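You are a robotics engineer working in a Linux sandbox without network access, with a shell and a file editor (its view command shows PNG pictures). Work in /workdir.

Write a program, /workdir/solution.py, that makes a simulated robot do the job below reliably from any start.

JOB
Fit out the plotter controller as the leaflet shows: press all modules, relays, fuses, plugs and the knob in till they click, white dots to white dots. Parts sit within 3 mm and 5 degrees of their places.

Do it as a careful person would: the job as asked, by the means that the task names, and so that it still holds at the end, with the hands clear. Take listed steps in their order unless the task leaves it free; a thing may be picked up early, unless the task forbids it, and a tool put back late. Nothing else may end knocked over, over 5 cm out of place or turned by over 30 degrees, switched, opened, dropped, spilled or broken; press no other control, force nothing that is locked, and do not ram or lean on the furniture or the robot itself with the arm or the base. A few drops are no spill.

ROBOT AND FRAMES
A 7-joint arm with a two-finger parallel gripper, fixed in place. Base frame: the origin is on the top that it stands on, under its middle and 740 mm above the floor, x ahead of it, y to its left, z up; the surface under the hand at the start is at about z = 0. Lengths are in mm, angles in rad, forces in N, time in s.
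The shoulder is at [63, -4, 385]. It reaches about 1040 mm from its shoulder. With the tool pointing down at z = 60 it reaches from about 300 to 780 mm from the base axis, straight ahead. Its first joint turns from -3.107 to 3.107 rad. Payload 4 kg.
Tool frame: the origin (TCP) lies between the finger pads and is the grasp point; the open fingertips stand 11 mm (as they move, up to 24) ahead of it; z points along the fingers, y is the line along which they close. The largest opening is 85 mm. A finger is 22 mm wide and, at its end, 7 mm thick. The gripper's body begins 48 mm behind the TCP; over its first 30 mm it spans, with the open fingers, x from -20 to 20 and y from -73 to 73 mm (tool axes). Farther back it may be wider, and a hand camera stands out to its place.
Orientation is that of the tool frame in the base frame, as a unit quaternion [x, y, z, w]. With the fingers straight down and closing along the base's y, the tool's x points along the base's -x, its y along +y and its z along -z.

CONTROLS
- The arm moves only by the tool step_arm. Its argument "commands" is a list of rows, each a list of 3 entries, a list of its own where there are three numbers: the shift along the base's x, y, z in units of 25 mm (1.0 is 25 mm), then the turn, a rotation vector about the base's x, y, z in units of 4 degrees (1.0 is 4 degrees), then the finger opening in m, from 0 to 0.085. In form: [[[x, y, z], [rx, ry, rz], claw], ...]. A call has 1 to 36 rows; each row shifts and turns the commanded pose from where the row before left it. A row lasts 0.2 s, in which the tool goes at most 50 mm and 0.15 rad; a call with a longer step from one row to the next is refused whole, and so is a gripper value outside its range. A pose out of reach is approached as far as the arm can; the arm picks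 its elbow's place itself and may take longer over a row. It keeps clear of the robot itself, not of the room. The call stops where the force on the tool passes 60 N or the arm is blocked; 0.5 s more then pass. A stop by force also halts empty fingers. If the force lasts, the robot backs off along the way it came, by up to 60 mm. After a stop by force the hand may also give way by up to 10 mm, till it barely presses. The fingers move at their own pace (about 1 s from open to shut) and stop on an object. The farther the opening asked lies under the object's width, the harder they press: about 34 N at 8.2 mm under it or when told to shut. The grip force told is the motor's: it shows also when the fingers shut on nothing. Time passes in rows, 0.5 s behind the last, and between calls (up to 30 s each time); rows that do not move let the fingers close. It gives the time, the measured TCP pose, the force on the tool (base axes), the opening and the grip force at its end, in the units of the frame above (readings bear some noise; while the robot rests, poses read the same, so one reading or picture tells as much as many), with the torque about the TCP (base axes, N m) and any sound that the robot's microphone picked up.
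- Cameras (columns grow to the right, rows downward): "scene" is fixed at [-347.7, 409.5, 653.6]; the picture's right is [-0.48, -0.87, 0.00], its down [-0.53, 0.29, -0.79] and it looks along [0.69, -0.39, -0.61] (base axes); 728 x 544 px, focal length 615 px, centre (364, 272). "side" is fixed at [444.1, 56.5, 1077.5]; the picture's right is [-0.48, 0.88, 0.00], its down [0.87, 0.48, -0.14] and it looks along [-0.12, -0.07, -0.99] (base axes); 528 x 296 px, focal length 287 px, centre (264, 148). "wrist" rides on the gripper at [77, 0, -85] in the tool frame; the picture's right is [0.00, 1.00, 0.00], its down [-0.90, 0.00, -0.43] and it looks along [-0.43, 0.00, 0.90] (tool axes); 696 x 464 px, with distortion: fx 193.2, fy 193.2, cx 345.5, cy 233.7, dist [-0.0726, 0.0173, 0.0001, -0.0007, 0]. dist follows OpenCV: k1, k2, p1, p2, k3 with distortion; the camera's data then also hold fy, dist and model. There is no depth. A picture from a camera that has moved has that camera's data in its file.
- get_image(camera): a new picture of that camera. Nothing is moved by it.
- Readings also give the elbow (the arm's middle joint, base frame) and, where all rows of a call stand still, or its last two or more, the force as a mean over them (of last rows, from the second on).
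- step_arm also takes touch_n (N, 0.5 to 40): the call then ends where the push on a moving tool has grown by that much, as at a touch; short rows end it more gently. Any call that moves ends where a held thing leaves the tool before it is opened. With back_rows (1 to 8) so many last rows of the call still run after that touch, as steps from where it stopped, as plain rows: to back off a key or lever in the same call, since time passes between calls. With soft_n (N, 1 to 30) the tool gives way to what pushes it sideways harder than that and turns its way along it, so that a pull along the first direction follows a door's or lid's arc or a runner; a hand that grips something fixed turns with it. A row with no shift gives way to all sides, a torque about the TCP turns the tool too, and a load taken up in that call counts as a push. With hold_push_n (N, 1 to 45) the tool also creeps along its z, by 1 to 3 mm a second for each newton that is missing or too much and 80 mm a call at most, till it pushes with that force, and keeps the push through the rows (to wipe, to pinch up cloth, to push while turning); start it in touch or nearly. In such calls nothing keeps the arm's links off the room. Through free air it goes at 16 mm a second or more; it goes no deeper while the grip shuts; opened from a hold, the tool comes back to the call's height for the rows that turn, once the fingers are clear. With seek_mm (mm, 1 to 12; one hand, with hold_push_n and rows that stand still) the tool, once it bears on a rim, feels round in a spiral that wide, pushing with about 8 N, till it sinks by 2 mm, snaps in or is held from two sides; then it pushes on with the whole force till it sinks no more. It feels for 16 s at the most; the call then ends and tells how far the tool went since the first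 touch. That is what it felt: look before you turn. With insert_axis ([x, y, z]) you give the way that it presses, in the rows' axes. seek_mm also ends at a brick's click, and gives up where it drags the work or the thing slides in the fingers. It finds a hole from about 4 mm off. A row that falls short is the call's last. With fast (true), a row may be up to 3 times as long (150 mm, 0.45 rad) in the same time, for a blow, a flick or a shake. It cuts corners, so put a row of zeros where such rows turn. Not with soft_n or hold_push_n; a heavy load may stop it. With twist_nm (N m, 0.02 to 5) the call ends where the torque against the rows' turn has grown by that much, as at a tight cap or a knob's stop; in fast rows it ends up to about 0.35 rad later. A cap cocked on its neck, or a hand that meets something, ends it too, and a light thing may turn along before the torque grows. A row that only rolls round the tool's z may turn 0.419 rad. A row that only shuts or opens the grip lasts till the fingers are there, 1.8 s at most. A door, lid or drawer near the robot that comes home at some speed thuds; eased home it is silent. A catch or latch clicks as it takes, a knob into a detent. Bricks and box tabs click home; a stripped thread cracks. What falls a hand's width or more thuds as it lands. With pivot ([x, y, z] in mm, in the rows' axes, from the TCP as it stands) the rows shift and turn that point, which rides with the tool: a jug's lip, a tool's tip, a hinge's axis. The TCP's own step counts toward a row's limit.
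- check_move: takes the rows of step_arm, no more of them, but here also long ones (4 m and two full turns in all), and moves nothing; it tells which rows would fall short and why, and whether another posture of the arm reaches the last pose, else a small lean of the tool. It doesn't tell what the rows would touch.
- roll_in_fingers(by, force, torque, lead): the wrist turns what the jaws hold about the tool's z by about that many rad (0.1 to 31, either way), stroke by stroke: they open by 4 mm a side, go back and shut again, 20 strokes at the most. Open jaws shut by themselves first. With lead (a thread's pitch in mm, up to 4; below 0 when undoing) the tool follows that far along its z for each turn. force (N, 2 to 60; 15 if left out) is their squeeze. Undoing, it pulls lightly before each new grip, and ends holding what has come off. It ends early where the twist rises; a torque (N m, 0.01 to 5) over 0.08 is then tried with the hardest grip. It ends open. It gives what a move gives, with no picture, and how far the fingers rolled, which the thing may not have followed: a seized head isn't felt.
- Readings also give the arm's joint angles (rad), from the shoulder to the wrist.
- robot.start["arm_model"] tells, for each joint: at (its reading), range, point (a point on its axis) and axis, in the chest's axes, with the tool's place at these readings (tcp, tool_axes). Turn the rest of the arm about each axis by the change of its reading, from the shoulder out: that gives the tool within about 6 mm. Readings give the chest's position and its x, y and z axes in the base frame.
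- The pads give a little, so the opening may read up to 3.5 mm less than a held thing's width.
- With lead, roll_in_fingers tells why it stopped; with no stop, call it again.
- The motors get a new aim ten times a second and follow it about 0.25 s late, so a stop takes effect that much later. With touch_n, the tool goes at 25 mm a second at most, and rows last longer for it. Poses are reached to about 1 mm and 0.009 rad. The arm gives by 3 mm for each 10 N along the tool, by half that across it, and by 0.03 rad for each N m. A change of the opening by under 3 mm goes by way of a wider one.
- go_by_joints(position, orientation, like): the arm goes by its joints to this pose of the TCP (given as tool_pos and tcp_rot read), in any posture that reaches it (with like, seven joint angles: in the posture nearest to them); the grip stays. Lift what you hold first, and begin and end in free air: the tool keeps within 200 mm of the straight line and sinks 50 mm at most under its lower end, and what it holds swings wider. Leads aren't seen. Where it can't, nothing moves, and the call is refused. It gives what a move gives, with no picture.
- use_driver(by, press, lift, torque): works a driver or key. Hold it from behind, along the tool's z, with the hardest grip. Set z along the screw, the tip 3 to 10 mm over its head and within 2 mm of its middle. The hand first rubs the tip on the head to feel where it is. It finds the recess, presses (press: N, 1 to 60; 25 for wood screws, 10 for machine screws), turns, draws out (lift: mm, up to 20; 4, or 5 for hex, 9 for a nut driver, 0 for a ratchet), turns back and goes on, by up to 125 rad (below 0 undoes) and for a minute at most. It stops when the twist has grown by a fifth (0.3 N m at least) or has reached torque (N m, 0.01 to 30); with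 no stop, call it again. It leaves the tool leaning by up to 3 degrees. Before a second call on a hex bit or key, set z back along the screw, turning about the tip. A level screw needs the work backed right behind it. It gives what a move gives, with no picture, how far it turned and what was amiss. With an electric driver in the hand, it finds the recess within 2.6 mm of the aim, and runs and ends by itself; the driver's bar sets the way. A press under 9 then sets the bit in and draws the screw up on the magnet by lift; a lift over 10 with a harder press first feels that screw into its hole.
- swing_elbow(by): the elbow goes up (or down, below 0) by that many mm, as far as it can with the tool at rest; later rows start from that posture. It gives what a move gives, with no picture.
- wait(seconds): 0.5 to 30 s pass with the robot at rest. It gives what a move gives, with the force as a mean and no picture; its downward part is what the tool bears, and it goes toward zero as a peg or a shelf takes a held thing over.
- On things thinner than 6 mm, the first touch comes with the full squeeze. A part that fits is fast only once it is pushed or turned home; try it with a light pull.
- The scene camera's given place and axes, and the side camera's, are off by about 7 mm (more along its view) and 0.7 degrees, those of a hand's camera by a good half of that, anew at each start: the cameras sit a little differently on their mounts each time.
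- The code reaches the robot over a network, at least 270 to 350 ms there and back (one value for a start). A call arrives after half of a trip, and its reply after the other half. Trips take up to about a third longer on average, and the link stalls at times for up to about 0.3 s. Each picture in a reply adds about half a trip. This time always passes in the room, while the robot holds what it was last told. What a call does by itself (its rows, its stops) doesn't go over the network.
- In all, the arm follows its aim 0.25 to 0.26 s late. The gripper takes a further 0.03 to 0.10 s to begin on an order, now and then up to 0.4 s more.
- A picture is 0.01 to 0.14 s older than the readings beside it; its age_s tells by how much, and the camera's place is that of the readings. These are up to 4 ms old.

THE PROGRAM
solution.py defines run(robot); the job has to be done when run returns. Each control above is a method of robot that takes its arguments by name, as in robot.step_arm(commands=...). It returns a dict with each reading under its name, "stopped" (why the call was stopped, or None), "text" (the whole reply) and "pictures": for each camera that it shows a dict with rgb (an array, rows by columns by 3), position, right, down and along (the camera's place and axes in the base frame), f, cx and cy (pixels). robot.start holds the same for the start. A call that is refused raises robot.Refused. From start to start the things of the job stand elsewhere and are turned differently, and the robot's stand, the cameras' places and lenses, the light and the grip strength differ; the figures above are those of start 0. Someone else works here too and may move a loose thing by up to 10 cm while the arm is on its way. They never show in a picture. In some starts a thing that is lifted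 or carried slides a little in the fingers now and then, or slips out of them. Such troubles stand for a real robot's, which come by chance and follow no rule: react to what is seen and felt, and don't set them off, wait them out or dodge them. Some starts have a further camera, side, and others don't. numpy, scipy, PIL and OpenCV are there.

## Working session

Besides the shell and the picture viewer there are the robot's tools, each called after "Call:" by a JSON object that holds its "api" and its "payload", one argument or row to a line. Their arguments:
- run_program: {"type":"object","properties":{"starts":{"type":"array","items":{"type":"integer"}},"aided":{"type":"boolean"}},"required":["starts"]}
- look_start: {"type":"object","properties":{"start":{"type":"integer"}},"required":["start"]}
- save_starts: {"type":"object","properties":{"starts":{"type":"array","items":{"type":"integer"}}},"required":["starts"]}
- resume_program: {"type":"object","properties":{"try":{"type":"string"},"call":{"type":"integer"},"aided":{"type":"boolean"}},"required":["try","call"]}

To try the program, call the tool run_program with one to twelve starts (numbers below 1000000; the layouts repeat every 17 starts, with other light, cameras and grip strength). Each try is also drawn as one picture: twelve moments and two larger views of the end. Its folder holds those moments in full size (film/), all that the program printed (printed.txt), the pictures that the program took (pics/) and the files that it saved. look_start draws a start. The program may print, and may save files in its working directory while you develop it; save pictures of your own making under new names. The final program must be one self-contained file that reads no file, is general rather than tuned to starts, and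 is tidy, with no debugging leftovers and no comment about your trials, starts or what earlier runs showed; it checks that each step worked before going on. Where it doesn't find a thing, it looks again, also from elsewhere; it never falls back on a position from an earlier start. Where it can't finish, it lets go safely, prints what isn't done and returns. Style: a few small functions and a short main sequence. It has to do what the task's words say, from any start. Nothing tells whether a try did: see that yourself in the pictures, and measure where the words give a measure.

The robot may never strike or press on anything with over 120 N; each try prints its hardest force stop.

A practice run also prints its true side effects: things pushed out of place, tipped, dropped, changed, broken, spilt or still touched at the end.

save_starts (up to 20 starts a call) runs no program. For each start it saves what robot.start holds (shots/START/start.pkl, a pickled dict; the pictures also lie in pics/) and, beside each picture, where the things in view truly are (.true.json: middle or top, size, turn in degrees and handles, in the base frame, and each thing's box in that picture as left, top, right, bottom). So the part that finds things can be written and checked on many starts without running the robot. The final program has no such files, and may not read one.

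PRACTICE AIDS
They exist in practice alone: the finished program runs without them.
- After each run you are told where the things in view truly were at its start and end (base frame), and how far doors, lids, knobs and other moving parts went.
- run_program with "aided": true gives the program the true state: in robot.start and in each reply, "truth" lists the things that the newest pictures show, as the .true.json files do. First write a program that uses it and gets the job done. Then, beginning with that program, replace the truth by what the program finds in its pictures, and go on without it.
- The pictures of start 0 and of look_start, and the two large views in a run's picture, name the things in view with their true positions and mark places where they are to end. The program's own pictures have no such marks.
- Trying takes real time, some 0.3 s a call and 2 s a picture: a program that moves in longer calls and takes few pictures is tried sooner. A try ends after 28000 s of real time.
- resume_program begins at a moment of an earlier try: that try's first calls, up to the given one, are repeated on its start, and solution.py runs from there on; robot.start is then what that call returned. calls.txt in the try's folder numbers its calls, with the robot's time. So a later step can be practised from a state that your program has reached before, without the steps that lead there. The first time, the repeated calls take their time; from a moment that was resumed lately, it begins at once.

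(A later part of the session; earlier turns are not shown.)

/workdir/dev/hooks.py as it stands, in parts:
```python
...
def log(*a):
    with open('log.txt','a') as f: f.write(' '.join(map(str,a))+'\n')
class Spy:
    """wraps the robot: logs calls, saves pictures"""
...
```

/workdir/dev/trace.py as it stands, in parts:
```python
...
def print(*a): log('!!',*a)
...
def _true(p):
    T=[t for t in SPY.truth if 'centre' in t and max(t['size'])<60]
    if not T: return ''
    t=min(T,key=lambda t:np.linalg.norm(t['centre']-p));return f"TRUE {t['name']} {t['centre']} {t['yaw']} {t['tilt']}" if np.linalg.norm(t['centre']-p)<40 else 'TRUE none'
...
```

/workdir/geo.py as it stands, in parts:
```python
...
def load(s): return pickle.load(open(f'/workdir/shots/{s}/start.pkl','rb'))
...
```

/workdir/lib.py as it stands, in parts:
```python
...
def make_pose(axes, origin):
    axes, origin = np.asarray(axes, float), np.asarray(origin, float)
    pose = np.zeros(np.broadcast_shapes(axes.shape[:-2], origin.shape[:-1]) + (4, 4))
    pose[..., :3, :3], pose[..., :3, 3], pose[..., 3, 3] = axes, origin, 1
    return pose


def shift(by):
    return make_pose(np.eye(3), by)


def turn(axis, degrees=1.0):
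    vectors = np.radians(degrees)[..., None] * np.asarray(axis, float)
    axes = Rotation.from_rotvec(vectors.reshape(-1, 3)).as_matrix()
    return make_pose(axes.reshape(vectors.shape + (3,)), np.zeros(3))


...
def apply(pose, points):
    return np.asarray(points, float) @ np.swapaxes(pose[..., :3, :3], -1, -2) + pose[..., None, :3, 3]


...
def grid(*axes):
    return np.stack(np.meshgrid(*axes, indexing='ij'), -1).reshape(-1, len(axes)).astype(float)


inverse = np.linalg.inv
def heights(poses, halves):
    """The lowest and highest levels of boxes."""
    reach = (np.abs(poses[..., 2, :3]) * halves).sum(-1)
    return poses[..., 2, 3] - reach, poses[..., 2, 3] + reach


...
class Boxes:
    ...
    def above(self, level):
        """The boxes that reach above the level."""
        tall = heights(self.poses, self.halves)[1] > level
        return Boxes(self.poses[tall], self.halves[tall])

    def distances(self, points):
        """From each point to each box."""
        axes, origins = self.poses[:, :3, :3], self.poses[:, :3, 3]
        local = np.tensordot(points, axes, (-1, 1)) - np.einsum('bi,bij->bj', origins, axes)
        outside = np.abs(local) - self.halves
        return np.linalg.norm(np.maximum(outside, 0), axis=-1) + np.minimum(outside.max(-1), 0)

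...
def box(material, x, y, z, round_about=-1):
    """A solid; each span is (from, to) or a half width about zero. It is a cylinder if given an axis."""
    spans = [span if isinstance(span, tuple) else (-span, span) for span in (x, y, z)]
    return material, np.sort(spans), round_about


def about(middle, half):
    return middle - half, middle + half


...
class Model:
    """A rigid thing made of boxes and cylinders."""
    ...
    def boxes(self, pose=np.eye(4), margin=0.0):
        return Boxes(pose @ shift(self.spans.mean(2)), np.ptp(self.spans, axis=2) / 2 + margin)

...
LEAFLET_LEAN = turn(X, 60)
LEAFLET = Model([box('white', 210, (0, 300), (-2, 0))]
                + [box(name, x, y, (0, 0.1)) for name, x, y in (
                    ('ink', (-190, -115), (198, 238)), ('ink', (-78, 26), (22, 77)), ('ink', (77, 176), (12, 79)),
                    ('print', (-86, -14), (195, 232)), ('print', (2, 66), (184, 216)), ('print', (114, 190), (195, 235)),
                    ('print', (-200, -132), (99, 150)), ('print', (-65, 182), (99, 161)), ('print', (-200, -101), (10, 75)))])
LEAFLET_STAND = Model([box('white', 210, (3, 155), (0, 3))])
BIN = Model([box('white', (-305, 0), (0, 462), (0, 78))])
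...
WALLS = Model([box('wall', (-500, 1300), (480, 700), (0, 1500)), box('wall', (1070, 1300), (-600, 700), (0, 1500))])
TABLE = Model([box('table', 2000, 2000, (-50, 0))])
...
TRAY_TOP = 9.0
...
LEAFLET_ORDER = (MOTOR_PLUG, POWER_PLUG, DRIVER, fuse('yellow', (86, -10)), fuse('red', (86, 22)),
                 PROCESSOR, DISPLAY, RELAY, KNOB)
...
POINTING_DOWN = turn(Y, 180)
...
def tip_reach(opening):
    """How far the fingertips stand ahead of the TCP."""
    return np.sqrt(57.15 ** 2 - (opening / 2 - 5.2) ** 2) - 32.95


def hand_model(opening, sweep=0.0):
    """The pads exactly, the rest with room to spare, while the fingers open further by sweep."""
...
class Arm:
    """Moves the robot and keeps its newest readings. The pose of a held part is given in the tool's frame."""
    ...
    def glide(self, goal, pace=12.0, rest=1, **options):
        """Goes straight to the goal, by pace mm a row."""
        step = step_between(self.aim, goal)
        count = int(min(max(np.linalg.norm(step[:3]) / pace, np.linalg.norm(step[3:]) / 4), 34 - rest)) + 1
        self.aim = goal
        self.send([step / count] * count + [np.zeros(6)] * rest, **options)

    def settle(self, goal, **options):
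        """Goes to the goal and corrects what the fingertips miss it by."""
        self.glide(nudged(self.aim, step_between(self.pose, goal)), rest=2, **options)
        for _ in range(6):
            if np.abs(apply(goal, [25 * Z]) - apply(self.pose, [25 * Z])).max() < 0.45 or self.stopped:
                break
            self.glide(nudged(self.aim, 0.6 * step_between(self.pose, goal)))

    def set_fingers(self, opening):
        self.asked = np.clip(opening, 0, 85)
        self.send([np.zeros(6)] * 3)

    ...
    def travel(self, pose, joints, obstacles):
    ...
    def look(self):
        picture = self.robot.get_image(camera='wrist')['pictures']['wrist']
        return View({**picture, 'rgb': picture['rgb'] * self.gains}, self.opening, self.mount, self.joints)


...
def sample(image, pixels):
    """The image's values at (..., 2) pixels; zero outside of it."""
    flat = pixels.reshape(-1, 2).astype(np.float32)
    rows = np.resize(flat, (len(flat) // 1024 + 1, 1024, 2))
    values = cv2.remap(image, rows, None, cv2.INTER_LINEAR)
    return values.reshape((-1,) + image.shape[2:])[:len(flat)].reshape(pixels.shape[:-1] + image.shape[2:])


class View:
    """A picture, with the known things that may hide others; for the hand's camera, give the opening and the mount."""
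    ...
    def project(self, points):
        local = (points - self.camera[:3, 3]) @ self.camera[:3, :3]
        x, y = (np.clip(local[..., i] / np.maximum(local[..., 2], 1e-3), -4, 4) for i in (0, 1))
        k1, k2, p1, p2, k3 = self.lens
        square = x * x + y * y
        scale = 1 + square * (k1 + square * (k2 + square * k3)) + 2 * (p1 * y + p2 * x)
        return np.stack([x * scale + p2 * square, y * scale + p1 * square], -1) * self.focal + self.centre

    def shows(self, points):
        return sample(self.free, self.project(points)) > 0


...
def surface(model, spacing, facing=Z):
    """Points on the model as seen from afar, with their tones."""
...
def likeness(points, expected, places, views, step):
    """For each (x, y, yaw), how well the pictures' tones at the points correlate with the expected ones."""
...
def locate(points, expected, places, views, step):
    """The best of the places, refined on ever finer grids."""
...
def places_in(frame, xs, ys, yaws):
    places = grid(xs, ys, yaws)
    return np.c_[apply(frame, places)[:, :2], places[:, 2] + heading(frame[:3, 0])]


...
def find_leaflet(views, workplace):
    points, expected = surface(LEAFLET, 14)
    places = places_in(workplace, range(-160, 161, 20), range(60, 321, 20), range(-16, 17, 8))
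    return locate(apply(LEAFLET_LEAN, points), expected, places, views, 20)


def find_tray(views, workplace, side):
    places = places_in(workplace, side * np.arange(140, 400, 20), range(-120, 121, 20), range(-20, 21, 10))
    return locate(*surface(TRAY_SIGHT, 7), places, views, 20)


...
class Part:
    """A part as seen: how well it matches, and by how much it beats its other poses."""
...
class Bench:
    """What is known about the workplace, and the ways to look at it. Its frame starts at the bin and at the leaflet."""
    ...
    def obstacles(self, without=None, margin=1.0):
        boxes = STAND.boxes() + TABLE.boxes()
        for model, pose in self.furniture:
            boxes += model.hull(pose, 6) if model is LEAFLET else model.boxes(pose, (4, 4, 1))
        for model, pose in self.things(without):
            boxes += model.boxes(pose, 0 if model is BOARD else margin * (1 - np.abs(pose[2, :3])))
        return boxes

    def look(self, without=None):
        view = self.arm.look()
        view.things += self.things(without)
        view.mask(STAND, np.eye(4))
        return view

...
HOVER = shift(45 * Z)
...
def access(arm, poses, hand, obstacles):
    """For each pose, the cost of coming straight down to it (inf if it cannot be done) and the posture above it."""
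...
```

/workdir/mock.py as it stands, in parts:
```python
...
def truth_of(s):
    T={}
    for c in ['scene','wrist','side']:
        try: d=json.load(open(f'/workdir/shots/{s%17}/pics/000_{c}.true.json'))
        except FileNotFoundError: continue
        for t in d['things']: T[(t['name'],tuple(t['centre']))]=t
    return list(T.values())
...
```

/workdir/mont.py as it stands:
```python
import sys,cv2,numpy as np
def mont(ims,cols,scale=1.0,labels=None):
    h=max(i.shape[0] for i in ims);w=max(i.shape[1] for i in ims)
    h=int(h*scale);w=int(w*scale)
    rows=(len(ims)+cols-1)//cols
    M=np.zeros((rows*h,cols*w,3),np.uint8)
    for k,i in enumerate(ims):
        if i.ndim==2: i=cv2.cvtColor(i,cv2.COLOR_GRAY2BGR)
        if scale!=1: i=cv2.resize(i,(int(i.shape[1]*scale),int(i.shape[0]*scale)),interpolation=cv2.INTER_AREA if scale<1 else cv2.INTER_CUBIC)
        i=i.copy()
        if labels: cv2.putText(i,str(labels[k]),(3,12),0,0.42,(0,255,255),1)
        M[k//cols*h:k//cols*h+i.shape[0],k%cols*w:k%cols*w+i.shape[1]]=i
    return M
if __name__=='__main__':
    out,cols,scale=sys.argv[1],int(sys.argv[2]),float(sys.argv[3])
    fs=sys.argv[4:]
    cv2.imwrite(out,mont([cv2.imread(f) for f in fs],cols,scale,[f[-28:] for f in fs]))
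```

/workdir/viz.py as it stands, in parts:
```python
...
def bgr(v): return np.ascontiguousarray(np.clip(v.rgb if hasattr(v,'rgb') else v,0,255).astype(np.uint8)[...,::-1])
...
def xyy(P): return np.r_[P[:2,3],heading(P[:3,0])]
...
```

View /workdir/tmp/a.png

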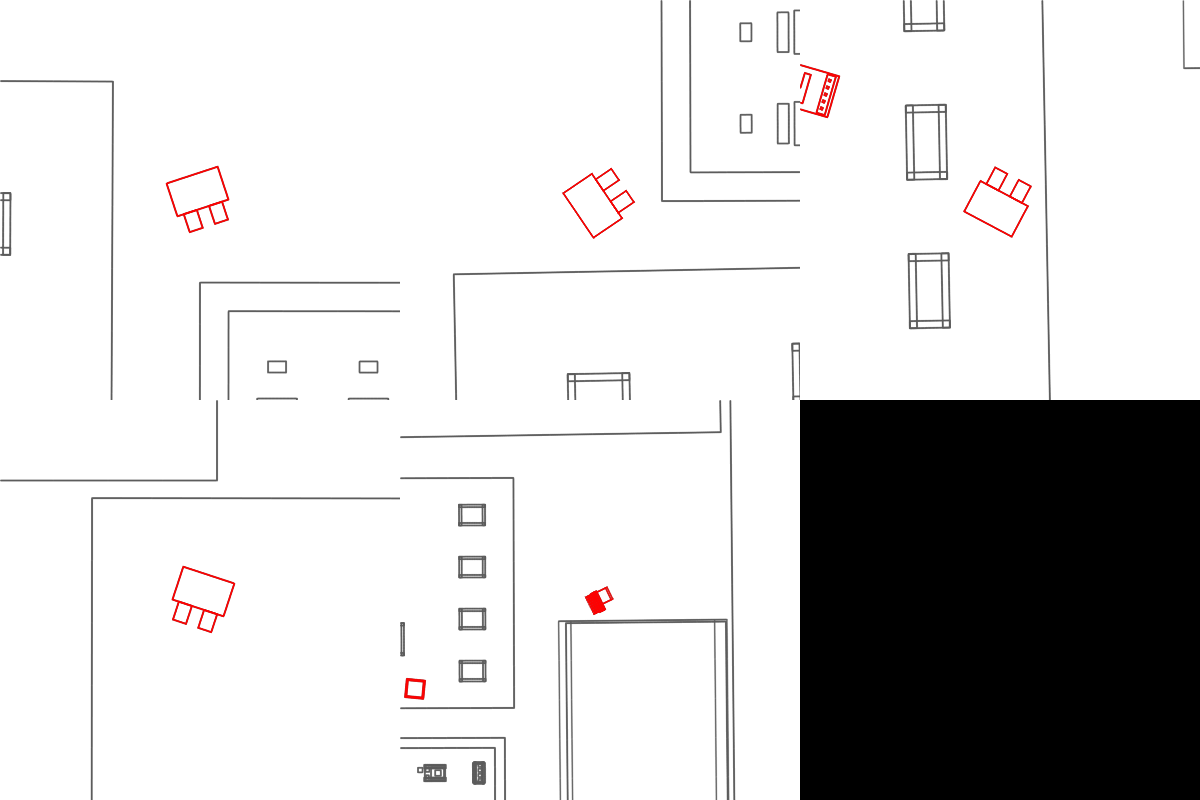

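```bash
cd /workdir; export OMP_NUM_THREADS=1 OPENBLAS_NUM_THREADS=1; cat build.py mk.sh mt.sh; ls dev; cat > mkknown.py <<'E'
import sys,pickle,glob,base64,zlib
# usage: mkknown.py run:start:call ...   -> dev/known.py restores a bench without looking
K=[]
for a in sys.argv[1:]:
    run,s,call=map(int,a.split(':'))
    f=[f for f in sorted(glob.glob(f'runs/{run:03d}_start{s}/state*.pkl')) if int(f[-8:-4])<=call or call==0][-1 if call else 1]
    S=pickle.load(open(f,'rb'));S['tool']=pickle.load(open(f'shots/{s%17}/start.pkl','rb'))['tool_pos'];K.append(S);print(f)
open('dev/known.py','w').write(f'''
import base64,zlib
KNOWN=_pk.loads(zlib.decompress(base64.b64decode({base64.b64encode(zlib.compress(pickle.dumps(K)))!r})))
def known(robot):
    arm=Arm(robot);b=Bench(arm);S=min(KNOWN,key=lambda S:np.linalg.norm(S['tool']-arm.pose[:3,3]))
    b.board,b.trays,b.frame=S['board'],S['trays'],S['frame'];b.furniture=list(zip((LEAFLET,LEAFLET_STAND,BIN,WALLS),S['furniture']))
    arm.mount,arm.gains=S['mount'],S['gains'];b.unseen=TABLE.boxes(shift(30*Z))
    b.loose,b.fitted=([Part(LEAFLET_ORDER[k],p) for k,p in S[n]] for n in('loose','fitted'))
    if S['held']: arm.held=Part(LEAFLET_ORDER[S['held'][0]],S['held'][1]);arm.asked=0
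    return b
''')
E
python3 mkknown.py 14:6:0 14:9:0; cat mock.py | head -70; cat mock2.py
```

```text
import glob,sys
def source(extra=()):
    return ''.join(open(f).read() for f in sorted(glob.glob('/workdir/src/*.py'))+list(extra))
if __name__=='__main__':
    open('/workdir/lib.py','w').write(source())
    open('/workdir/solution.py','w').write(source(sys.argv[1:]).rstrip()+'\n')
python3 build.py dev/hooks.py dev/trace.py
# usage: sh mt.sh START...   (mock test, two at a time)
export OMP_NUM_THREADS=1 OPENBLAS_NUM_THREADS=1; sh mk.sh
echo "$@" | xargs -n1 -P2 sh -c 'timeout 560 python3 mock.py $0 2>&1 | tail -7; echo "start $0 fitted $(grep -c "^++" tmp/mock$0/log.txt)"; grep "^!!" tmp/mock$0/log.txt | uniq -c | head -12'
e1.py
e2.py
e3.py
e4.py
hooks.py
known.py
room.py
trace.py
runs/014_start6/state0205.pkl
runs/014_start9/state0201.pkl
"""offline stand-in for the robot: kinematics + flat-shaded render. usage: python3 mock.py START"""
import sys,os,pickle,runpy,json,time
import numpy as np
from scipy.spatial.transform import Rotation
import lib as L
from lib import *
NAMES={'green motor plug':0,'orange power plug':1,'purple driver module':2,'yellow blade fuse':3,'red blade fuse':4,'red processor module':5,'grey display module':6,'blue relay':7,'black menu knob':8}
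def truth_of(s):
    T={}
    for c in ['scene','wrist','side']:
        try: d=json.load(open(f'/workdir/shots/{s%17}/pics/000_{c}.true.json'))
        except FileNotFoundError: continue
        for t in d['things']: T[(t['name'],tuple(t['centre']))]=t
    return list(T.values())
BOARD2=Model(BOARD.solids+[disc('metal' if r>1 else 'gold',x,y,r,(z-1,z+.02)) for x,y,z,r in SCREWS+VIAS])
class Mock:
    class Refused(Exception): pass
    def __init__(s,n):
        s.start=pickle.load(open(f'/workdir/shots/{n}/start.pkl','rb'));s.truth=s.start['truth']=truth_of(n);s.K=Kinematics(s.start)
        s.q=np.array(s.start['joint angles']);s.P=s.K.forward(s.q[None])[0][0];s.w=85.;s.t=0;s.pic=s.start['pictures']['wrist']
        s.mount=nudged(CAMERA_MOUNT,np.random.default_rng(n).normal(size=6)*(3,3,3,.3,.3,.3));s.held=None;s.f=np.zeros(3)
        f=f'/workdir/tmp/world{n}.pkl'
        if os.path.exists(f): s.B,s.T,s.L,s.N,parts=pickle.load(open(f,'rb'));s.parts=[[LEAFLET_ORDER[k],p] for k,p in parts]
        else:
            b=[t for t in s.truth if 'board' in t['name']][0];s.B=flat_pose([*b['centre'][:2],b['yaw']]);s.L=s.B@shift(160*Y);s.T=[s.B@shift((x,-30,0)) for x in(-265,265)];s.N=s.B@shift((-440,-150,0))
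            s.parts=[[k,shift(t['centre'])@turn(Z,t['yaw'])@turn(X,t['tilt'])@shift(-k.model.middle)] for t in s.truth if t['name'] in NAMES for k in [LEAFLET_ORDER[NAMES[t['name']]]]]
        v=View(s.pic,85,CAMERA_MOUNT);s.rays=v.rays(grid(range(696),range(464)))@v.camera[:3,:3]
    def reply(s,stopped=None,text=''):
        return {'stopped':stopped,'text':text,'time':s.t,'tool_pos':s.P[:3,3].round(1).tolist(),'tcp_rot':Rotation.from_matrix(s.P[:3,:3]).as_quat().round(3).tolist(),'ft_force':s.f.round(1).tolist(),'torque':[0,0,0],'grip_width':round(s.w,1),'finger_force':34. if s.held else 0.,'joint angles':s.q.round(3).tolist(),'pictures':{}}
    def moved(s):
        if s.held: s.held[0][1]=s.P@s.held[1]
    def go_by_joints(s,position,orientation,like):
        s.t+=1+3*np.abs(s.q-like).max();s.q=np.array(like);s.P=make_pose(Rotation.from_quat(orientation).as_matrix(),position);s.moved();return s.reply()
    def wait(s,seconds): s.t+=seconds;return s.reply()
    def fingers(s,w): s.w=w
    def contact(s,**o): return None
    def step_arm(s,commands,**o):
        assert 1<=len(commands)<=36;s.t+=.8
        for d,r,w in commands:
            assert np.linalg.norm(d)<=2 and np.linalg.norm(r)*4<=8.6 and 0<=w<=.085
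            s.P=nudged(s.P,np.r_[25*np.array(d),4*np.array(r)]);s.t+=.2;s.moved();s.fingers(1000*w)
            why=s.contact(**o)
            if why: break
        s.q=s.K.pulled(s.q,s.P);e=step_between(s.K.forward(s.q[None])[0][0],s.P)
        if abs(e).max()>1: print('MOCK: out of reach',e)
        return s.reply(why)
    def get_image(s,camera):
        C=s.P@s.mount;rays=s.rays@C[:3,:3].T;D=np.full(len(rays),np.inf);im=np.full((len(rays),3),180.)
        hand=Model([('black',a,b) for n,a,b in hand_model(s.w).solids if n in('pad','knuckle')])
        for m,P in [(TABLE,np.eye(4)),(BOARD2,s.B),*zip(TRAYS,s.T),(LEAFLET,s.L@LEAFLET_LEAN),(BIN,s.N),(STAND,np.eye(4)),(hand,s.P)]+[(k.model,p) for k,p in s.parts]:
            c=apply(P,[m.middle])[0]-C[:3,3];d2=c@c-m.radius**2;i=np.flatnonzero(rays@c>(d2**.5 if d2>0 else -1e9))
            d,f=m.cast((C[:3,3]-P[:3,3])@P[:3,:3],rays[i]@P[:3,:3]);k=d<D[i];D[i[k]]=d[k]
            im[i[k]]=np.array([COLOURS.get(n,(40,40,42)) for n in m.materials])[f[k]//3]*(.68+.32*abs(np.array([.3,.1,.95])@P[:3,:3]))[f[k]%3,None]
        im=cv2.GaussianBlur(im.reshape(696,464,3).transpose(1,0,2),(0,0),.75)+np.random.normal(size=(464,696,3))*1.5;N=s.P@CAMERA_MOUNT;s.t+=.5
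        return {'pictures':{'wrist':dict(s.pic,rgb=np.uint8(im.clip(0,255)),position=N[:3,3],right=N[:3,0],down=N[:3,1],along=N[:3,2])}}
if __name__=='__main__':
    try: from mock2 import Mock
    except ImportError: pass
    for n in map(int,sys.argv[1:]):
        d=f'/workdir/tmp/mock{n}';os.makedirs(d,exist_ok=True);os.chdir(d);os.system('rm -f *.pkl log.txt');m=Mock(n);t=time.time()
        runpy.run_path('/workdir/solution.py')['run'](m);print(n,'robot time',round(m.t),'cpu',round(time.time()-t),getattr(m,'report',str)())
import mock
from mock import *
class Mock(mock.Mock):
    def fingers(s,w):
        if s.held:
            if w>s.w+.5: s.held=None;s.w=w
            return
        if w<s.w:
            for part in sorted(s.parts,key=lambda p:'fuse' not in p[0].name):
                k,p=part;H=inverse(s.P)@p;pts=np.concatenate([apply(H,sp[:,0]+np.ptp(sp,axis=1)*grid(*[np.linspace(0,1,9)]*3)) for sp in k.model.spans])
                if k is KNOB: pts=apply(H,[(9.1*np.cos(a),9.1*np.sin(a),z) for a in np.arange(0,6.3,.1) for z in range(17)])
                pts=pts[(abs(pts[:,0])<11)&(pts[:,2]<tip_reach(20))&(pts[:,2]>-14)&(abs(pts[:,1])<s.w/2+1)]
                if len(pts) and np.ptp(pts[:,1])>w:
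                    s.w=np.ptp(pts[:,1])-1;s.held=part,shift(-Y*(pts[:,1].max()+pts[:,1].min())/2)@H;s.moved();return
        s.w=w
    def contact(s,touch_n=None,**o):
        if not(s.held and touch_n): return
        k,p=s.held[0]
        for pl in k.places:
            S=s.B@shift((*pl,PCB+k.seat));d=(inverse(S)@p)[:3,3]
            if np.hypot(*d[:2])<1.5 and d[2]<.5: s.snd='heard: snap';s.P=shift(-d[2]*Z)@s.P;s.moved();return 'touch'
        b=k.model.boxes(p);low=heights(b.poses,b.halves)[0].min();m=apply(p,[k.model.middle])
        over=lambda P,h:(abs(apply(inverse(P),m)[0,:2])<h).all()
        fl=43.9 if over(s.B,(115,80)) else 9*any(over(t,(115,120)) for t in s.T)
        if touch_n<3 and low<fl: s.P=shift((fl-low)*Z)@s.P;s.moved();return 'touch'
    snd=''
    def reply(s,stopped=None,text=''):
        t,s.snd=s.snd,'';return super().reply(stopped,t)
```

```bash
cd /workdir; export OMP_NUM_THREADS=1 OPENBLAS_NUM_THREADS=1; cat > dev/e5.py <<'E'
def run(robot):
    b=known(Spy(robot));arm=b.arm;arm.set_fingers(0);n=0
    for p in sorted(b.loose,key=lambda p:'fuse' not in p.kind.name):
        if p.match<0.66: continue
        m=p.kind.model;bx=m.boxes(p.pose);low,top=heights(bx.poses,bx.halves);low,top=low.min(),top.max()
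        ob=b.obstacles(p);dirs=turn(Z,np.arange(0,360,15))[:,:3,0]
        room=ob.above(low+1).distances(p.middle+np.linspace(5,40,8)[:,None,None]*dirs).min(2).clip(0,25).sum(0);d=dirs[room.argmax()]
        tilt=(0,30,15)[n%3];c=apply(p.pose,[m.spans[0].mean(1)])[0];c[2]=top
        R=turn(Z,np.arange(0,360,30))@turn(Y,-tilt)@POINTING_DOWN
        T=shift(c)@R@shift((11*np.sign(R[0,2,0])*(tilt>0),0,-tip_reach(0)))
        costs,post=access(arm,T,hand_model(0).boxes(),ob)
        if not np.isfinite(costs.min()): continue
        k=costs.argmin()
        try:
            arm.travel(HOVER@T[k],post[k],b.obstacles()+b.unseen);arm.look();before=_true(p.middle)
            arm.settle(shift(5*Z)@T[k],touch_n=4);arm.glide(shift(-8*Z)@arm.aim,pace=.8,touch_n=2)
            z=arm.pose[2,3]-T[k][2,3]
            if n%2: arm.glide(shift(30*d)@arm.aim,pace=2,hold_push_n=3,insert_axis=[0,0,-1]);arm.aim=arm.pose
            else:
                arm.glide(shift(-1*Z)@arm.aim);arm.glide(shift(30*d)@arm.aim,pace=2)
            f=arm.force;arm.glide(HOVER@arm.aim);arm.look()
            log('RES',n,'tilt',tilt,'low',round(low),'dz',round(z,1),'d',30*d,'F',f,before,'->',_true(p.middle+15*d).split('[')[-1])
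        except Exception as e: log('RES',n,repr(e));arm.glide(HOVER@arm.aim)
        n+=1
        if n>8: break
E
python3 build.py dev/hooks.py dev/trace.py dev/known.py dev/e5.py; timeout 300 python3 mock.py 6 | tail -3; grep RES tmp/mock6/log.txt | cut -c1-150 | head -3
```

```text
6 robot time 150 cpu 5 
RES 0 tilt 0 low 9 dz -3.1 d [30.  0.  0.] F [0. 0. 0.] TRUE yellow blade fuse [-5.0, -422.0, 12.0] -148.0 90 -> -5.0, -422.0, 12.0] -148.0 90
RES 1 tilt 30 low 0 dz -3.1 d [30.  0.  0.] F [0. 0. 0.] TRUE red blade fuse [235.0, -226.0, 3.0] -163.0 90 -> 235.0, -226.0, 3.0] -163.0 90
RES 2 tilt 15 low 0 dz -3.0 d [ -0. -30.   0.] F [0. 0. 0.] TRUE green motor plug [220.0, -279.0, 6.0] -92.0 90 -> 220.0, -279.0, 6.0] -92.0 90
```

Call:
{"api": "run_program", "payload": {
  "starts": [6,9],
  "aided": true
}}

```text
start 6: the program ran to its end; ended at 179 s after 93 calls; force stops 0; side effects: none; picture: runs/015_start6/film.png
truly, at the start (base frame, mm): controller main board middle [350.0, -335.0, 21.0], turned 180.0 degrees; purple driver module middle [612.0, -235.0, 20.0], turned 71.0 degrees; purple driver module middle [710.0, -231.0, 20.0], turned 75.0 degrees; purple driver module middle [542.0, -207.0, 20.0], turned -97.0 degrees; purple driver module middle [589.0, -144.0, 11.0], turned 83.0 degrees; green motor plug middle [-70.0, -296.0, 11.0], turned -120.0 degrees; green motor plug middle [144.0, -219.0, 20.0], turned -133.0 degrees; green motor plug middle [81.0, -264.0, 20.0], turned 113.0 degrees; green motor plug middle [220.0, -279.0, 6.0], turned -92.0 degrees; orange power plug middle [348.0, -152.0, 11.0], turned 174.0 degrees; red blade fuse middle [235.0, -226.0, 3.0], turned -163.0 degrees; yellow blade fuse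 middle [-5.0, -422.0, 12.0], turned -148.0 degrees; blue relay middle [415.0, -108.0, 11.0], turned -118.0 degrees; blue relay middle [81.0, -498.0, 11.0], turned -117.0 degrees; red processor module middle [586.0, -339.0, 18.0], turned 55.0 degrees; grey display module middle [511.0, -307.0, 17.0], turned -10.0 degrees
truly, at the end (base frame, mm): controller main board middle [350.0, -335.0, 21.0], turned 180.0 degrees; purple driver module middle [612.0, -235.0, 20.0], turned 71.0 degrees; purple driver module middle [717.0, -218.0, 17.0], turned -120.0 degrees; purple driver module middle [565.0, -212.0, 19.0], turned -93.0 degrees; purple driver module middle [592.0, -144.0, 11.0], turned 85.0 degrees; green motor plug middle [-64.0, -271.0, 11.0], turned -120.0 degrees; green motor plug middle [133.0, -208.0, 15.0], turned -134.0 degrees; green motor plug middle [81.0, -264.0, 20.0], turned 113.0 degrees; green motor plug middle [221.0, -308.0, 6.0], turned -92.0 degrees; orange power plug middle [370.0, -151.0, 8.0], turned -174.0 degrees; red blade fuse middle [265.0, -226.0, 3.0], turned -163.0 degrees; yellow blade fuse middle [26.0, -422.0, 12.0], turned -148.0 degrees; blue relay middle [415.0, -108.0, 11.0], turned -118.0 degrees; blue relay middle [81.0, -498.0, 11.0], turned -117.0 degrees; red processor module middle [587.0, -339.0, 18.0], turned 54.0 degrees; grey display module middle [511.0, -307.0, 17.0], turned -11.0 degrees

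start 9: the program ran to its end; ended at 192 s after 98 calls; force stops 0; side effects: none; picture: runs/015_start9/film.png
truly, at the start (base frame, mm): controller main board middle [285.0, 400.0, 21.0], turned -90.0 degrees; purple driver module middle [142.0, 601.0, 20.0], turned -57.0 degrees; purple driver module middle [224.0, 711.0, 20.0], turned -31.0 degrees; purple driver module middle [399.0, 636.0, 8.0], turned -154.0 degrees; purple driver module middle [167.0, 651.0, 20.0], turned -159.0 degrees; green motor plug middle [146.0, 486.0, 11.0], turned 111.0 degrees; green motor plug middle [395.0, 478.0, 11.0], turned 4.0 degrees; green motor plug middle [107.0, 259.0, 11.0], turned 89.0 degrees; green motor plug middle [446.0, 5.0, 11.0], turned -125.0 degrees; orange power plug middle [339.0, 205.0, 20.0], turned -151.0 degrees; red blade fuse middle [358.0, 153.0, 12.0], turned -27.0 degrees; yellow blade fuse middle [184.0, 285.0, 3.0], turned -56.0 degrees; blue relay middle [89.0, 453.0, 11.0], turned 120.0 degrees; blue relay middle [291.0, 192.0, 20.0], turned -107.0 degrees; red processor module middle [83.0, 697.0, 9.0], turned 9.0 degrees; grey display module middle [440.0, 723.0, 8.0], turned -100.0 degrees
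truly, at the end (base frame, mm): controller main board middle [285.0, 400.0, 21.0], turned -90.0 degrees; purple driver module middle [142.0, 601.0, 20.0], turned -57.0 degrees; purple driver module middle [201.0, 717.0, 17.0], turned 162.0 degrees; purple driver module middle [399.0, 636.0, 8.0], turned -154.0 degrees; purple driver module middle [197.0, 659.0, 17.0], turned 14.0 degrees; green motor plug middle [160.0, 498.0, 6.0], turned 122.0 degrees; green motor plug middle [394.0, 507.0, 11.0], turned 4.0 degrees; green motor plug middle [100.0, 288.0, 11.0], turned 89.0 degrees; green motor plug middle [461.0, -3.0, 6.0], turned -120.0 degrees; orange power plug middle [367.0, 197.0, 20.0], turned -151.0 degrees; red blade fuse middle [385.0, 147.0, 7.0], turned -26.0 degrees; blue relay middle [89.0, 453.0, 11.0], turned 120.0 degrees; blue relay middle [291.0, 192.0, 20.0], turned -107.0 degrees; red processor module middle [83.0, 697.0, 9.0], turned 9.0 degrees; grey display module middle [440.0, 723.0, 8.0], turned -100.0 degrees; black menu knob middle [275.0, 564.0, 17.0], turned 173.0 degrees
```

```bash
cd /workdir; grep -h RES runs/015_start*/log.txt | sed 's/TRUE//; s/\.0//g' | cut -c1-170
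```

```text
RES 0 tilt 0 low 9 dz 0.2 d [30.  0.  0.] F [-1.5 -0.4  2.1]  yellow blade fuse [-5, -422, 12] -148 90 -> 26, -422, 12] -148 90
RES 1 tilt 30 low 0 dz 0.1 d [30.  0.  0.] F [-0.4  0.   2.6]  red blade fuse [235, -226, 3] -163 90 -> 265, -226, 3] -163 90
RES 2 tilt 15 low 0 dz 0.4 d [ -0. -30.   0.] F [1.1 0.7 2.8]  green motor plug [220, -279, 6] -92 90 -> 221, -308, 6] -92 90
RES 3 tilt 0 low 0 dz -0.1 d [ 7.76 28.98  0.  ] F [ 0.6 -1.7  3.4]  green motor plug [-70, -296, 11] -120 0 -> -64, -271, 11] -120 0
RES 4 tilt 30 low 9 dz -0.2 d [-21.21  21.21   0.  ] F [-0.7 -0.2 -0.1]  green motor plug [144, -219, 20] -133 0 -> 133, -208, 15] -134 90
RES 5 tilt 15 low 0 dz -0 d [30.  0.  0.] F [0.8 0.  1.1]  orange power plug [348, -152, 11] 174 0 -> 370, -151, 8] -174 90
RES 6 tilt 0 low 9 dz 0.1 d [30.  0.  0.] F [ 0.6 -0.3  0.4]  purple driver module [542, -207, 20] -97 0 -> 565, -212, 19] -92 96
RES 7 tilt 30 low 0 dz -0.1 d [30.  0.  0.] F [-0.1  0.2  2.6]  purple driver module [589, -144, 11] 83 0 -> 592, -144, 11] 85 0
RES 8 tilt 15 low 9 dz 0.1 d [21.21 21.21  0.  ] F [ 0.8  0.6 -0.3]  purple driver module [710, -231, 20] 75 0 -> 717, -218, 17] -120 98
RES 0 tilt 0 low 0 dz 0.2 d [-21.21  21.21   0.  ] F [ 2.1 -1.3  6.2]  yellow blade fuse [184, 285, 3] -56 90 -> 163, 307, 3] -56 90
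RES 1 tilt 30 low 9 dz 0.2 d [28.98 -7.76  0.  ] F [-0.4  0.2  0.3]  red blade fuse [358, 153, 12] -27 90 -> 385, 147, 7] -26 79
RES 2 tilt 15 low -1 dz 0.5 d [30.  0.  0.] F [-0.4  0.4 -1. ]  green motor plug [446, 5, 11] -125 0 -> 461, -3, 6] -120 90
RES 3 tilt 0 low 0 dz -0.4 d [ 0. 30.  0.] F [-0.4 -2.1  3.3]  green motor plug [395, 478, 11] 4 0 -> 394, 507, 11] 4 0
RES 4 tilt 30 low 0 dz -0.1 d [21.21 21.21  0.  ] F [-0.5  0.2  0.8]  green motor plug [146, 486, 11] 111 0 -> 160, 498, 6] 122 90
RES 5 tilt 15 low 0 dz -0.2 d [-7.76 28.98  0.  ] F [ 0.3 -0.8  3.6]  green motor plug [107, 259, 11] 89 0 -> 100, 288, 11] 89 0
RES 6 tilt 0 low 9 dz 0 d [28.98 -7.76  0.  ] F [-0.8 -0.7  0.4]  orange power plug [339, 205, 20] -151 0 -> 367, 197, 20] -151 0
RES 7 tilt 30 low 9 dz 0.2 d [30.  0.  0.] F [ 0.9 -0.1  2.1]  purple driver module [167, 651, 20] -159 0 -> 197, 659, 17] 14 98
RES 8 tilt 15 low 9 dz 0.3 d [-30.   0.   0.] F [-0.7 -0.3 -0.1]  purple driver module [224, 711, 20] -31 0 -> 201, 717, 17] 162 98
```

```bash
cd /workdir; for s in 6 9 3 10; do echo == $s; grep -v -e '^    #' runs/014_start$s/log.txt | grep -A9 -e 'inspect black' | grep -e 'inspect black' -e 'rec . display' -e 'rec . knob' -e survey -e boardsearch | sed 's/\.0,/,/g; s/  */ /g' | cut -c1-150 | head -30; done
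```

```text
== 6
>> inspect black [ 511. -306. 20.]
 rec 3 display [ 510.5 -306.6 17. ] yaw -9.8 up [ 0. -0. 1.] m 0.73 lead 12.4 8.3 TRUE grey display module [511, -307, 17.0] -10.0 0
 rec 3 knob [ 523.1 -302.2 18.4] yaw -10.8 up [ 0.39 -0.5 -0.77] m 0.74 lead 2.1 4.1 TRUE grey display module [511, -307, 17.0] -10.0 0
 rec 4 knob [ 523.7 -304.1 16.9] yaw -20.1 up [ 0.34 -0.3 -0.89] m 0.73 lead 4.3 5.4 TRUE grey display module [511, -307, 17.0] -10.0 0
>> inspect black [ -59. -635. 20.]
 rec 3 display [ -64.9 -635.8 5.8] yaw 5.3 up [-0.14 -0.95 -0.29] m 0.53 lead 2.0 7.2 TRUE none
 rec 3 knob [ -97.6 -631.5 2.3] yaw 174.3 up [-0.22 0.03 0.98] m -0.06 lead 30.4 3.7 TRUE none
 rec 4 display [ -57. -664.2 8.5] yaw -37.9 up [-0.41 -0.84 -0.35] m 0.57 lead 1.6 10.0 TRUE none
 rec 5 display [ -80.9 -691.2 -4.3] yaw 37.1 up [ 0.58 -0.37 -0.73] m 0.69 lead 0.8 12.4 TRUE none
>> boardsearch
>> inspect black [ 511. -306. 20.]
 rec 3 display [ 510.5 -307.5 17. ] yaw -11.0 up [-0. 0. 1.] m 0.86 lead 18.1 8.1 TRUE grey display module [511, -307, 17.0] -11.0 0
 rec 3 knob [ 500.2 -303.2 18.1] yaw -19.8 up [0. 1. 0.] m 0.69 lead 3.1 3.8 TRUE grey display module [511, -307, 17.0] -11.0 0
>> inspect black [ 714. -401. 20.]
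 rec 3 display [ 708. -381.5 19.8] yaw 30.9 up [-1. -0. 0.] m 0.23 lead 1.0 7.7 TRUE none
 rec 3 knob [ 699.5 -378.6 5.9] yaw 5.0 up [0.21 0.06 0.97] m 0.39 lead 2.5 4.1 TRUE none
 rec 4 knob [ 707.8 -393. 1.5] yaw 35.9 up [ 0.01 -0.92 0.38] m 0.38 lead 7.2 5.1 TRUE none
 rec 5 knob [ 703.8 -386.1 5.3] yaw -93.2 up [0.82 0.38 0.43] m 0.36 lead 5.3 6.6 TRUE none
>> inspect black [ 716. -200. 20.]
 rec 3 display [ 734.7 -159.3 -7.5] yaw 1.7 up [-0.48 0.52 0.71] m 0.61 lead 0.1 7.1 TRUE none
 rec 3 knob [ 726.5 -171.8 2.2] yaw 133.4 up [ 0.32 -0.95 0.01] m 0.25 lead 2.1 3.9 TRUE none
 rec 4 display [ 735.6 -169.1 -0.7] yaw 77.9 up [ 0.17 -0.42 -0.89] m 0.53 lead 2.2 9.2 TRUE none
 rec 5 display [ 747.4 -184.9 1.1] yaw 22.7 up [-0.44 0.18 -0.88] m 0.54 lead 0.2 11.3 TRUE none
>> inspect black [ 669. -246. 4.]
 rec 3 display [ 657.7 -245.7 8.9] yaw -159.4 up [-0.22 -0.97 0.04] m 0.29 lead 2.3 7.3 TRUE none
 rec 3 knob [ 666.8 -246.1 17. ] yaw 5.3 up [-0. 0. 1.] m 0.87 lead 36.7 3.7 TRUE none
== 9
>> inspect black [210. 573. 20.]
 rec 3 display [206.6 606.4 13.7] yaw -87.1 up [-0. -1. 0.] m 0.06 lead 0.9 7.9 TRUE none
 rec 3 knob [204.2 591.2 -0.6] yaw 37.7 up [0. 0.4 0.92] m -0.52 lead 11.1 3.8 TRUE none
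>> inspect black [276. 567. 12.]
 rec 3 display [288.5 563.7 11.2] yaw 143.7 up [ 0.04 -1. -0.05] m 0.24 lead 3.9 7.8 TRUE none
 rec 3 knob [274.7 564.4 17.1] yaw -5.4 up [-0. 0. 1.] m 0.88 lead 32.6 3.4 TRUE none
>> inspect black [ 6. 538. 20.]
 rec 3 display [ -5.8 545.5 10. ] yaw -72.2 up [-0.02 -1. 0.1 ] m 0.63 lead 1.2 7.1 TRUE none
 rec 3 knob [-29.8 499.9 -17.4] yaw 19.6 up [-0.48 0.16 0.86] m 0.43 lead 50.2 3.8 TRUE none
 rec 4 display [ 1.2 547.2 13.7] yaw 105.6 up [-0. -1. 0.] m 0.63 lead 1.1 10.5 TRUE none
 rec 5 display [ 1.3 548.2 13.7] yaw 105.6 up [-0. -1. 0.] m 0.57 lead 0.6 12.5 TRUE none
>> inspect black [362. 700. 20.]
 rec 3 display [375.5 719.2 13.7] yaw -92.5 up [ 0. -1. 0.] m 0.39 lead 2.5 8.1 TRUE none
 rec 3 knob [378.5 727.3 17. ] yaw 146.2 up [-0.31 -0.3 0.9 ] m 0.22 lead 22.3 3.5 TRUE none
 rec 4 display [388.7 725. 13.7] yaw 84.1 up [ 0. -1. 0.] m 0.50 lead 0.1 10.5 TRUE none
 rec 5 display [386.2 745.9 13.7] yaw 92.7 up [-0. -1. 0.] m 0.55 lead 1.7 12.5 TRUE none
== 3
>> inspect black [ 629. -208. 20.]
 rec 3 display [ 626.2 -205.4 17. ] yaw -123.2 up [-0. -0. 1.] m 0.89 lead 15.8 7.9 TRUE grey display module [626, -205, 17.0] -123.0 0
 rec 3 knob [ 621.3 -216.4 18.1] yaw -125.8 up [0. 1. 0.] m 0.73 lead 3.3 4.1 TRUE grey display module [626, -205, 17.0] -123.0 0
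>> inspect black [498. -75. 4.]
 rec 3 display [482.6 -80.9 -0.9] yaw -102.8 up [ 0.24 -0.48 0.84] m 0.46 lead 4.5 6.9 TRUE none
 rec 3 knob [496. -82.4 8. ] yaw -8.2 up [ 0. -0. 1.] m 0.90 lead 60.4 4.0 TRUE none
== 10
>> inspect black [283. 465. 20.]
 rec 3 display [284.8 465.1 8. ] yaw -36.3 up [-0. 0. 1.] m 0.68 lead 8.9 7.7 TRUE grey display module [285, 465, 8.0] -37.0 0
 rec 3 knob [280.4 475.1 9.1] yaw -124.5 up [-0. 1. 0.] m 0.67 lead 1.8 3.6 TRUE grey display module [285, 465, 8.0] -37.0 0
>> inspect black [ 385. -348. 20.]
 rec 3 display [ 374.8 -344.5 13.7] yaw 148.6 up [-0. 1. 0.] m 0.63 lead 0.1 7.3 TRUE none
 rec 3 knob [ 370.6 -341.6 11.7] yaw -42.8 up [-0.57 0.31 0.76] m 0.06 lead 19.6 3.6 TRUE none
 rec 4 display [ 361.2 -355.3 0.2] yaw -26.3 up [-0.44 -0.36 -0.82] m 0.71 lead 0.8 9.5 TRUE none
 rec 5 display [ 378.9 -344.7 22.7] yaw -25.9 up [-0. -1. 0.] m 0.62 lead 0.6 13.2 TRUE none
>> inspect black [ 224. -118. 20.]
 rec 3 display [ 208.1 -113.4 17.1] yaw -49.6 up [ 0.99 0.16 -0.02] m 0.61 lead 0.6 7.9 TRUE none
 rec 3 knob [ 204.4 -118.2 9.1] yaw -43.1 up [0. 1. 0.] m 0.56 lead 0.4 4.4 TRUE none
 rec 4 display [ 206.6 -115. 13.7] yaw 142.8 up [ 0. -1. 0.] m 0.55 lead 0.2 10.6 TRUE none
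 rec 5 display [ 197.9 -110.7 6.8] yaw -47.6 up [ 0.3 0.46 -0.83] m 0.40 lead 0.2 11.4 TRUE none
>> inspect black [172. 397. 12.]
 rec 3 display [155.6 410.7 14.3] yaw 109.7 up [ 0.97 -0.07 -0.23] m 0.41 lead 0.8 7.9 TRUE none
 rec 3 knob [167.6 400.4 17. ] yaw -7.9 up [-0. 0. 1.] m 0.85 lead 55.2 4.1 TRUE none
```

```bash
cd /workdir; export OMP_NUM_THREADS=1 OPENBLAS_NUM_THREADS=1; cat > t4.py <<'E'
from viz import *
import mock,os
PAIR=Model([box('wood', about(x, 115), 120, (0, TRAY_TOP)) for x in (-262, 262)]+[box('table', about(x,145), 150, (-1, 0)) for x in (-262,262)])
def fw(views):
    W=locate(*surface(PAIR,20),grid(range(120, 690, 30), range(-600, 601, 30), range(0, 180, 6)),views,30)
    points, expected = surface(LEAFLET, 14);points=apply(LEAFLET_LEAN,points)
    places=np.concatenate([places_in(W@turn(Z,a), range(-160, 161, 20), range(60, 321, 20), range(-16, 17, 8)) for a in (0,180)])
    L=locate(points,expected,places,views,20)
    sc=likeness(points,expected,places,views,20).reshape(2,-1).max(1)
    return W,L,sc
out={}
for s in map(int,sys.argv[1:]):
    st=pickle.load(open(f'shots/{s}/start.pkl','rb'));V=[View(st['pictures']['scene']),View(st['pictures']['wrist'],85)]
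    t=time.time();W,L,sc=fw(V);rel=inverse(L)@W
    print(s,xyy(L).round(),xyy(rel).round(),sc,'base',xyy(inverse(L)).round(),round(time.time()-t),flush=True)
    pickle.dump(L,open(f'tmp/L{s}.pkl','wb'))
E
(python3 t4.py 0 1 2 3 4 5 6 7 8 9 > tmp/o1 & python3 t4.py 10 11 12 13 14 15 16 17 18 19 > tmp/o2; wait; cat tmp/o1 tmp/o2)
```

```text
0 [483. 199. -45.] [  13. -146. -179.] [0.21 0.31] base [-198. -484.   45.] 5
1 [ 365. -489. -180.] [  14. -175.   -4.] [0.47 0.13] base [ 362. -492.  180.] 5
2 [486. 408. -89.] [   6. -179.  179.] [0.11 0.53] base [ 401. -493.   89.] 6
3 [ 457. -429.  180.] [ -20. -184. -180.] [0.16 0.47] base [ 458. -428. -180.] 6
4 [ 440.  -67. -113.] [  29. -262. -157.] [0.16 0.2 ] base [ 112. -430.  113.] 5
5 [ 451. -225. -137.] [ -44. -175. -178.] [0.12 0.4 ] base [ 174. -473.  137.] 5
6 [ 379. -466. -178.] [  30. -155.  179.] [0.13 0.46] base [ 364. -477.  178.] 6
7 [481. 733.  17.] [  13. -254.  -11.] [0.37 0.25] base [-673. -561.  -17.] 6
8 [292. 474.   1.] [  -4. -186.   -1.] [0.5 0.1] base [-302. -468.   -1.] 6
9 [428. 412. -86.] [  -0. -176.  176.] [0.09 0.28] base [ 383. -455.   86.] 5
10 [282. -42.  18.] [ -40. -290.   27.] [0.22 0.11] base [-255.  126.  -18.] 5
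11 [491. 217. -91.] [  24. -176. -179.] [0.15 0.51] base [ 222. -489.   91.] 5
12 [ 446. -429.  180.] [  -4. -173. -179.] [0.18 0.53] base [ 446. -429. -180.] 6
13 [488. 440. -93.] [  14. -174. -178.] [0.2  0.38] base [ 466. -463.   93.] 6
14 [455. 378. -90.] [  -3. -178. -178.] [0.15 0.49] base [ 376. -457.   90.] 5
15 [128.  90. 104.] [ 137. -279.   28.] [0.13 0.08] base [ -57.  146. -104.] 5
16 [  35. -101.   39.] [ -57. -223.    8.] [0.16 0.14] base [ 37. 100. -39.] 5
17 [327. -19.  40.] [-164. -224.    4.] [0.2  0.12] base [-237.  227.  -40.] 6
18 [ 355. -476. -180.] [   6. -169.   -6.] [0.44 0.21] base [ 351. -479.  180.] 6Traceback (most recent call last):
  File "/workdir/t4.py", line 13, in <module>
    st=pickle.load(open(f'shots/{s}/start.pkl','rb'));V=[View(st['pictures']['scene']),View(st['pictures']['wrist'],85)]
                   ~~~~^^^^^^^^^^^^^^^^^^^^^^^^^^^^^
FileNotFoundError: [Errno 2] No such file or directory: 'shots/19/start.pkl'
```

```bash
cd /workdir; export OMP_NUM_THREADS=1 OPENBLAS_NUM_THREADS=1; ls shots | tr '\n' ' '; cat > t4.py <<'E'
from viz import *
import mock,os
WP=Model([box('wood', about(x, 115), 120, (0, TRAY_TOP)) for x in (-262, 262)]+[box('pcb', 60, 70, (0, 20)), box('table', (-410, 480), (-240, 170), (-1, 0))])
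def fw(views):
    a,b=surface(WP,24),surface(LEAFLET,24)
    points=np.r_[a[0],apply(shift(175*Y)@LEAFLET_LEAN,b[0])];expected=np.r_[a[1],b[1]]
    places=np.concatenate([places_in(turn(Z,yaw),range(-600,601,30),range(180,480,30),[0]) for yaw in range(0,360,6)])
    places=places[places[:,0]>0]
    sc=np.concatenate([likeness(points,expected,p,views,30) for p in np.array_split(places,30)])
    W=locate(points,expected,places[np.argsort(-sc)[:20]],views,30);w=xyy(W)
    far=(np.hypot(*(places-w)[:,:2].T)>100)|(np.abs((places[:,2]-w[2]+180)%360-180)>15)
    return W,find_leaflet(views,W),np.array([sc.max(),sc[far].max()])
for s in map(int,sys.argv[1:]):
    st=pickle.load(open(f'shots/{s}/start.pkl','rb'));V=[View(st['pictures']['scene']),View(st['pictures']['wrist'],85)]
    t=time.time();W,L,sc=fw(V);rel=inverse(L)@W
    print(s,xyy(L).round(),xyy(rel).round(),sc,'base',xyy(inverse(W)).round(),round(time.time()-t),flush=True)
    pickle.dump((W,L),open(f'tmp/L{s}.pkl','wb'))
E
(python3 t4.py 0 1 2 3 4 5 6 7 8 9 > tmp/o1 & python3 t4.py 10 11 12 13 14 15 16 17 18 > tmp/o2; wait; cat tmp/o1 tmp/o2)
```

```text
0 1 10 11 12 13 14 15 16 17 18 2 3 34 4 5 6 7 8 9 0 [483. 199. -45.] [  12. -147.    1.] [0.54 0.44] base [-215. -333.   44.] 5
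1 [ 366. -489. -180.] [   2. -170.   -2.] [0.55 0.36] base [ 375. -305. -178.] 5
2 [486. 408. -89.] [   0. -170.   -1.] [0.57 0.39] base [ 402. -318.   90.] 4
3 [ 456. -430. -180.] [ -18. -179.   -2.] [0.53 0.38] base [ 482. -233. -178.] 5
4 [ 571. -423.  179.] [ 120. -169.   -0.] [0.45 0.38] base [ 455. -248. -179.] 5
5 [ 452. -225. -137.] [ -40. -173.    1.] [0.49 0.38] base [ 212. -303.  136.] 4
6 [ 379. -465. -178.] [  25. -139.    2.] [0.5 0.4] base [ 323. -353.  176.] 5
7 [483. 187. -90.] [ -19. -174.   -3.] [0.48 0.4 ] base [ 216. -301.   92.] 5
8 [290. 477.   0.] [  -3. -177.    0.] [0.63 0.47] base [-291. -297.   -1.] 4
9 [427. 412. -86.] [   1. -176.   -3.] [0.45 0.38] base [ 397. -258.   89.] 4
10 [469. 201. -41.] [  -1. -192.   -4.] [0.59 0.48] base [-204. -281.   45.] 5
11 [492. 218. -90.] [  13. -177.    2.] [0.56 0.37] base [ 198. -319.   89.] 5
12 [ 447. -429.  180.] [  -1. -175.    0.] [0.58 0.37] base [ 448. -255. -180.] 5
13 [483. 440. -92.] [   4. -158.   -0.] [0.54 0.43] base [ 453. -307.   92.] 5
14 [455. 378. -90.] [   2. -175.    2.] [0.51 0.43] base [ 364. -294.   88.] 4
15 [ 487. -204. -136.] [   6. -169.    2.] [0.63 0.45] base [ 197. -321.  135.] 4
16 [ 625.  -51. -137.] [  13. -176.    2.] [0.61 0.41] base [ 397. -303.  135.] 4
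17 [481. 198. -46.] [  -1. -175.   -1.] [0.59 0.4 ] base [-192. -308.   46.] 5
18 [ 355. -476. -180.] [   6. -158.   -1.] [0.61 0.48] base [ 352. -315. -179.] 4
```

```bash
cd /workdir; export OMP_NUM_THREADS=1 OPENBLAS_NUM_THREADS=1; cat > t5.py <<'E'
from viz import *
import mock,collections
ims=[];allp=np.full((240,360,3),255,np.uint8);C=collections.Counter()
for s in range(17):
    st=pickle.load(open(f'shots/{s}/start.pkl','rb'));V=[View(st['pictures']['scene']),View(st['pictures']['wrist'],85)]
    W,L=pickle.load(open(f'tmp/L{s}.pkl','rb'));T=[find_tray(V,W,k) for k in(-1,1)];F=make_pose(L[:3,:3],(T[0]+T[1])[:3,3]/2)
    P=apply(F,grid(np.arange(500,-460,-4),np.arange(-640,800,4),[0])[:,[1,0,2]]).reshape(240,360,3)
    im=np.where(V[0].shows(P)[...,None],sample(V[0].rgb,V[0].project(P)),sample(V[1].rgb,V[1].project(P)));im=bgr(im)
    for y in(-300,-200): cv2.line(im,(0,(500-y)//4),(360,(500-y)//4),(0,0,255),1)
    for t in mock.truth_of(s):
        if t['name'] in mock.NAMES:
            p=apply(inverse(F),[t['centre']])[0];cv2.circle(allp,(int((p[0]+640)/4),int((500-p[1])/4)),1,(0,0,0),-1);C[t['name'].split()[1],t['tilt']]+=1
            ims_p=globals().setdefault('PP',[]);ims_p.append([*p[:2],np.hypot(t['centre'][0]-60,t['centre'][1])])
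    ims.append(im)
print(sorted(C.items()));print(np.percentile(PP,[0,2,10,50,90,98,100],axis=0).T.round())
cv2.imwrite('tmp/a.png',mont(ims+[allp],4,1,list(range(18))))
E
python3 t5.py
```

```text
[(('blade', 90), 30), (('blade', 98), 1), (('blade', 101), 1), (('blade', 115), 1), (('blade', 117), 1), (('display', 0), 15), (('display', 23), 1), (('display', 24), 1), (('driver', 0), 64), (('driver', 98), 3), (('driver', 180), 1), (('menu', 0), 1), (('motor', 0), 57), (('motor', 90), 11), (('power', 0), 15), (('power', 90), 1), (('processor', 0), 16), (('processor', 16), 1), (('relay', 0), 28), (('relay', 90), 6)]
[[-402. -371. -305.  106.  377.  433.  459.]
 [-295. -214. -151.  -18.  167.  238.  282.]
 [ 111.  179.  254.  431.  685.  813.  900.]]
```

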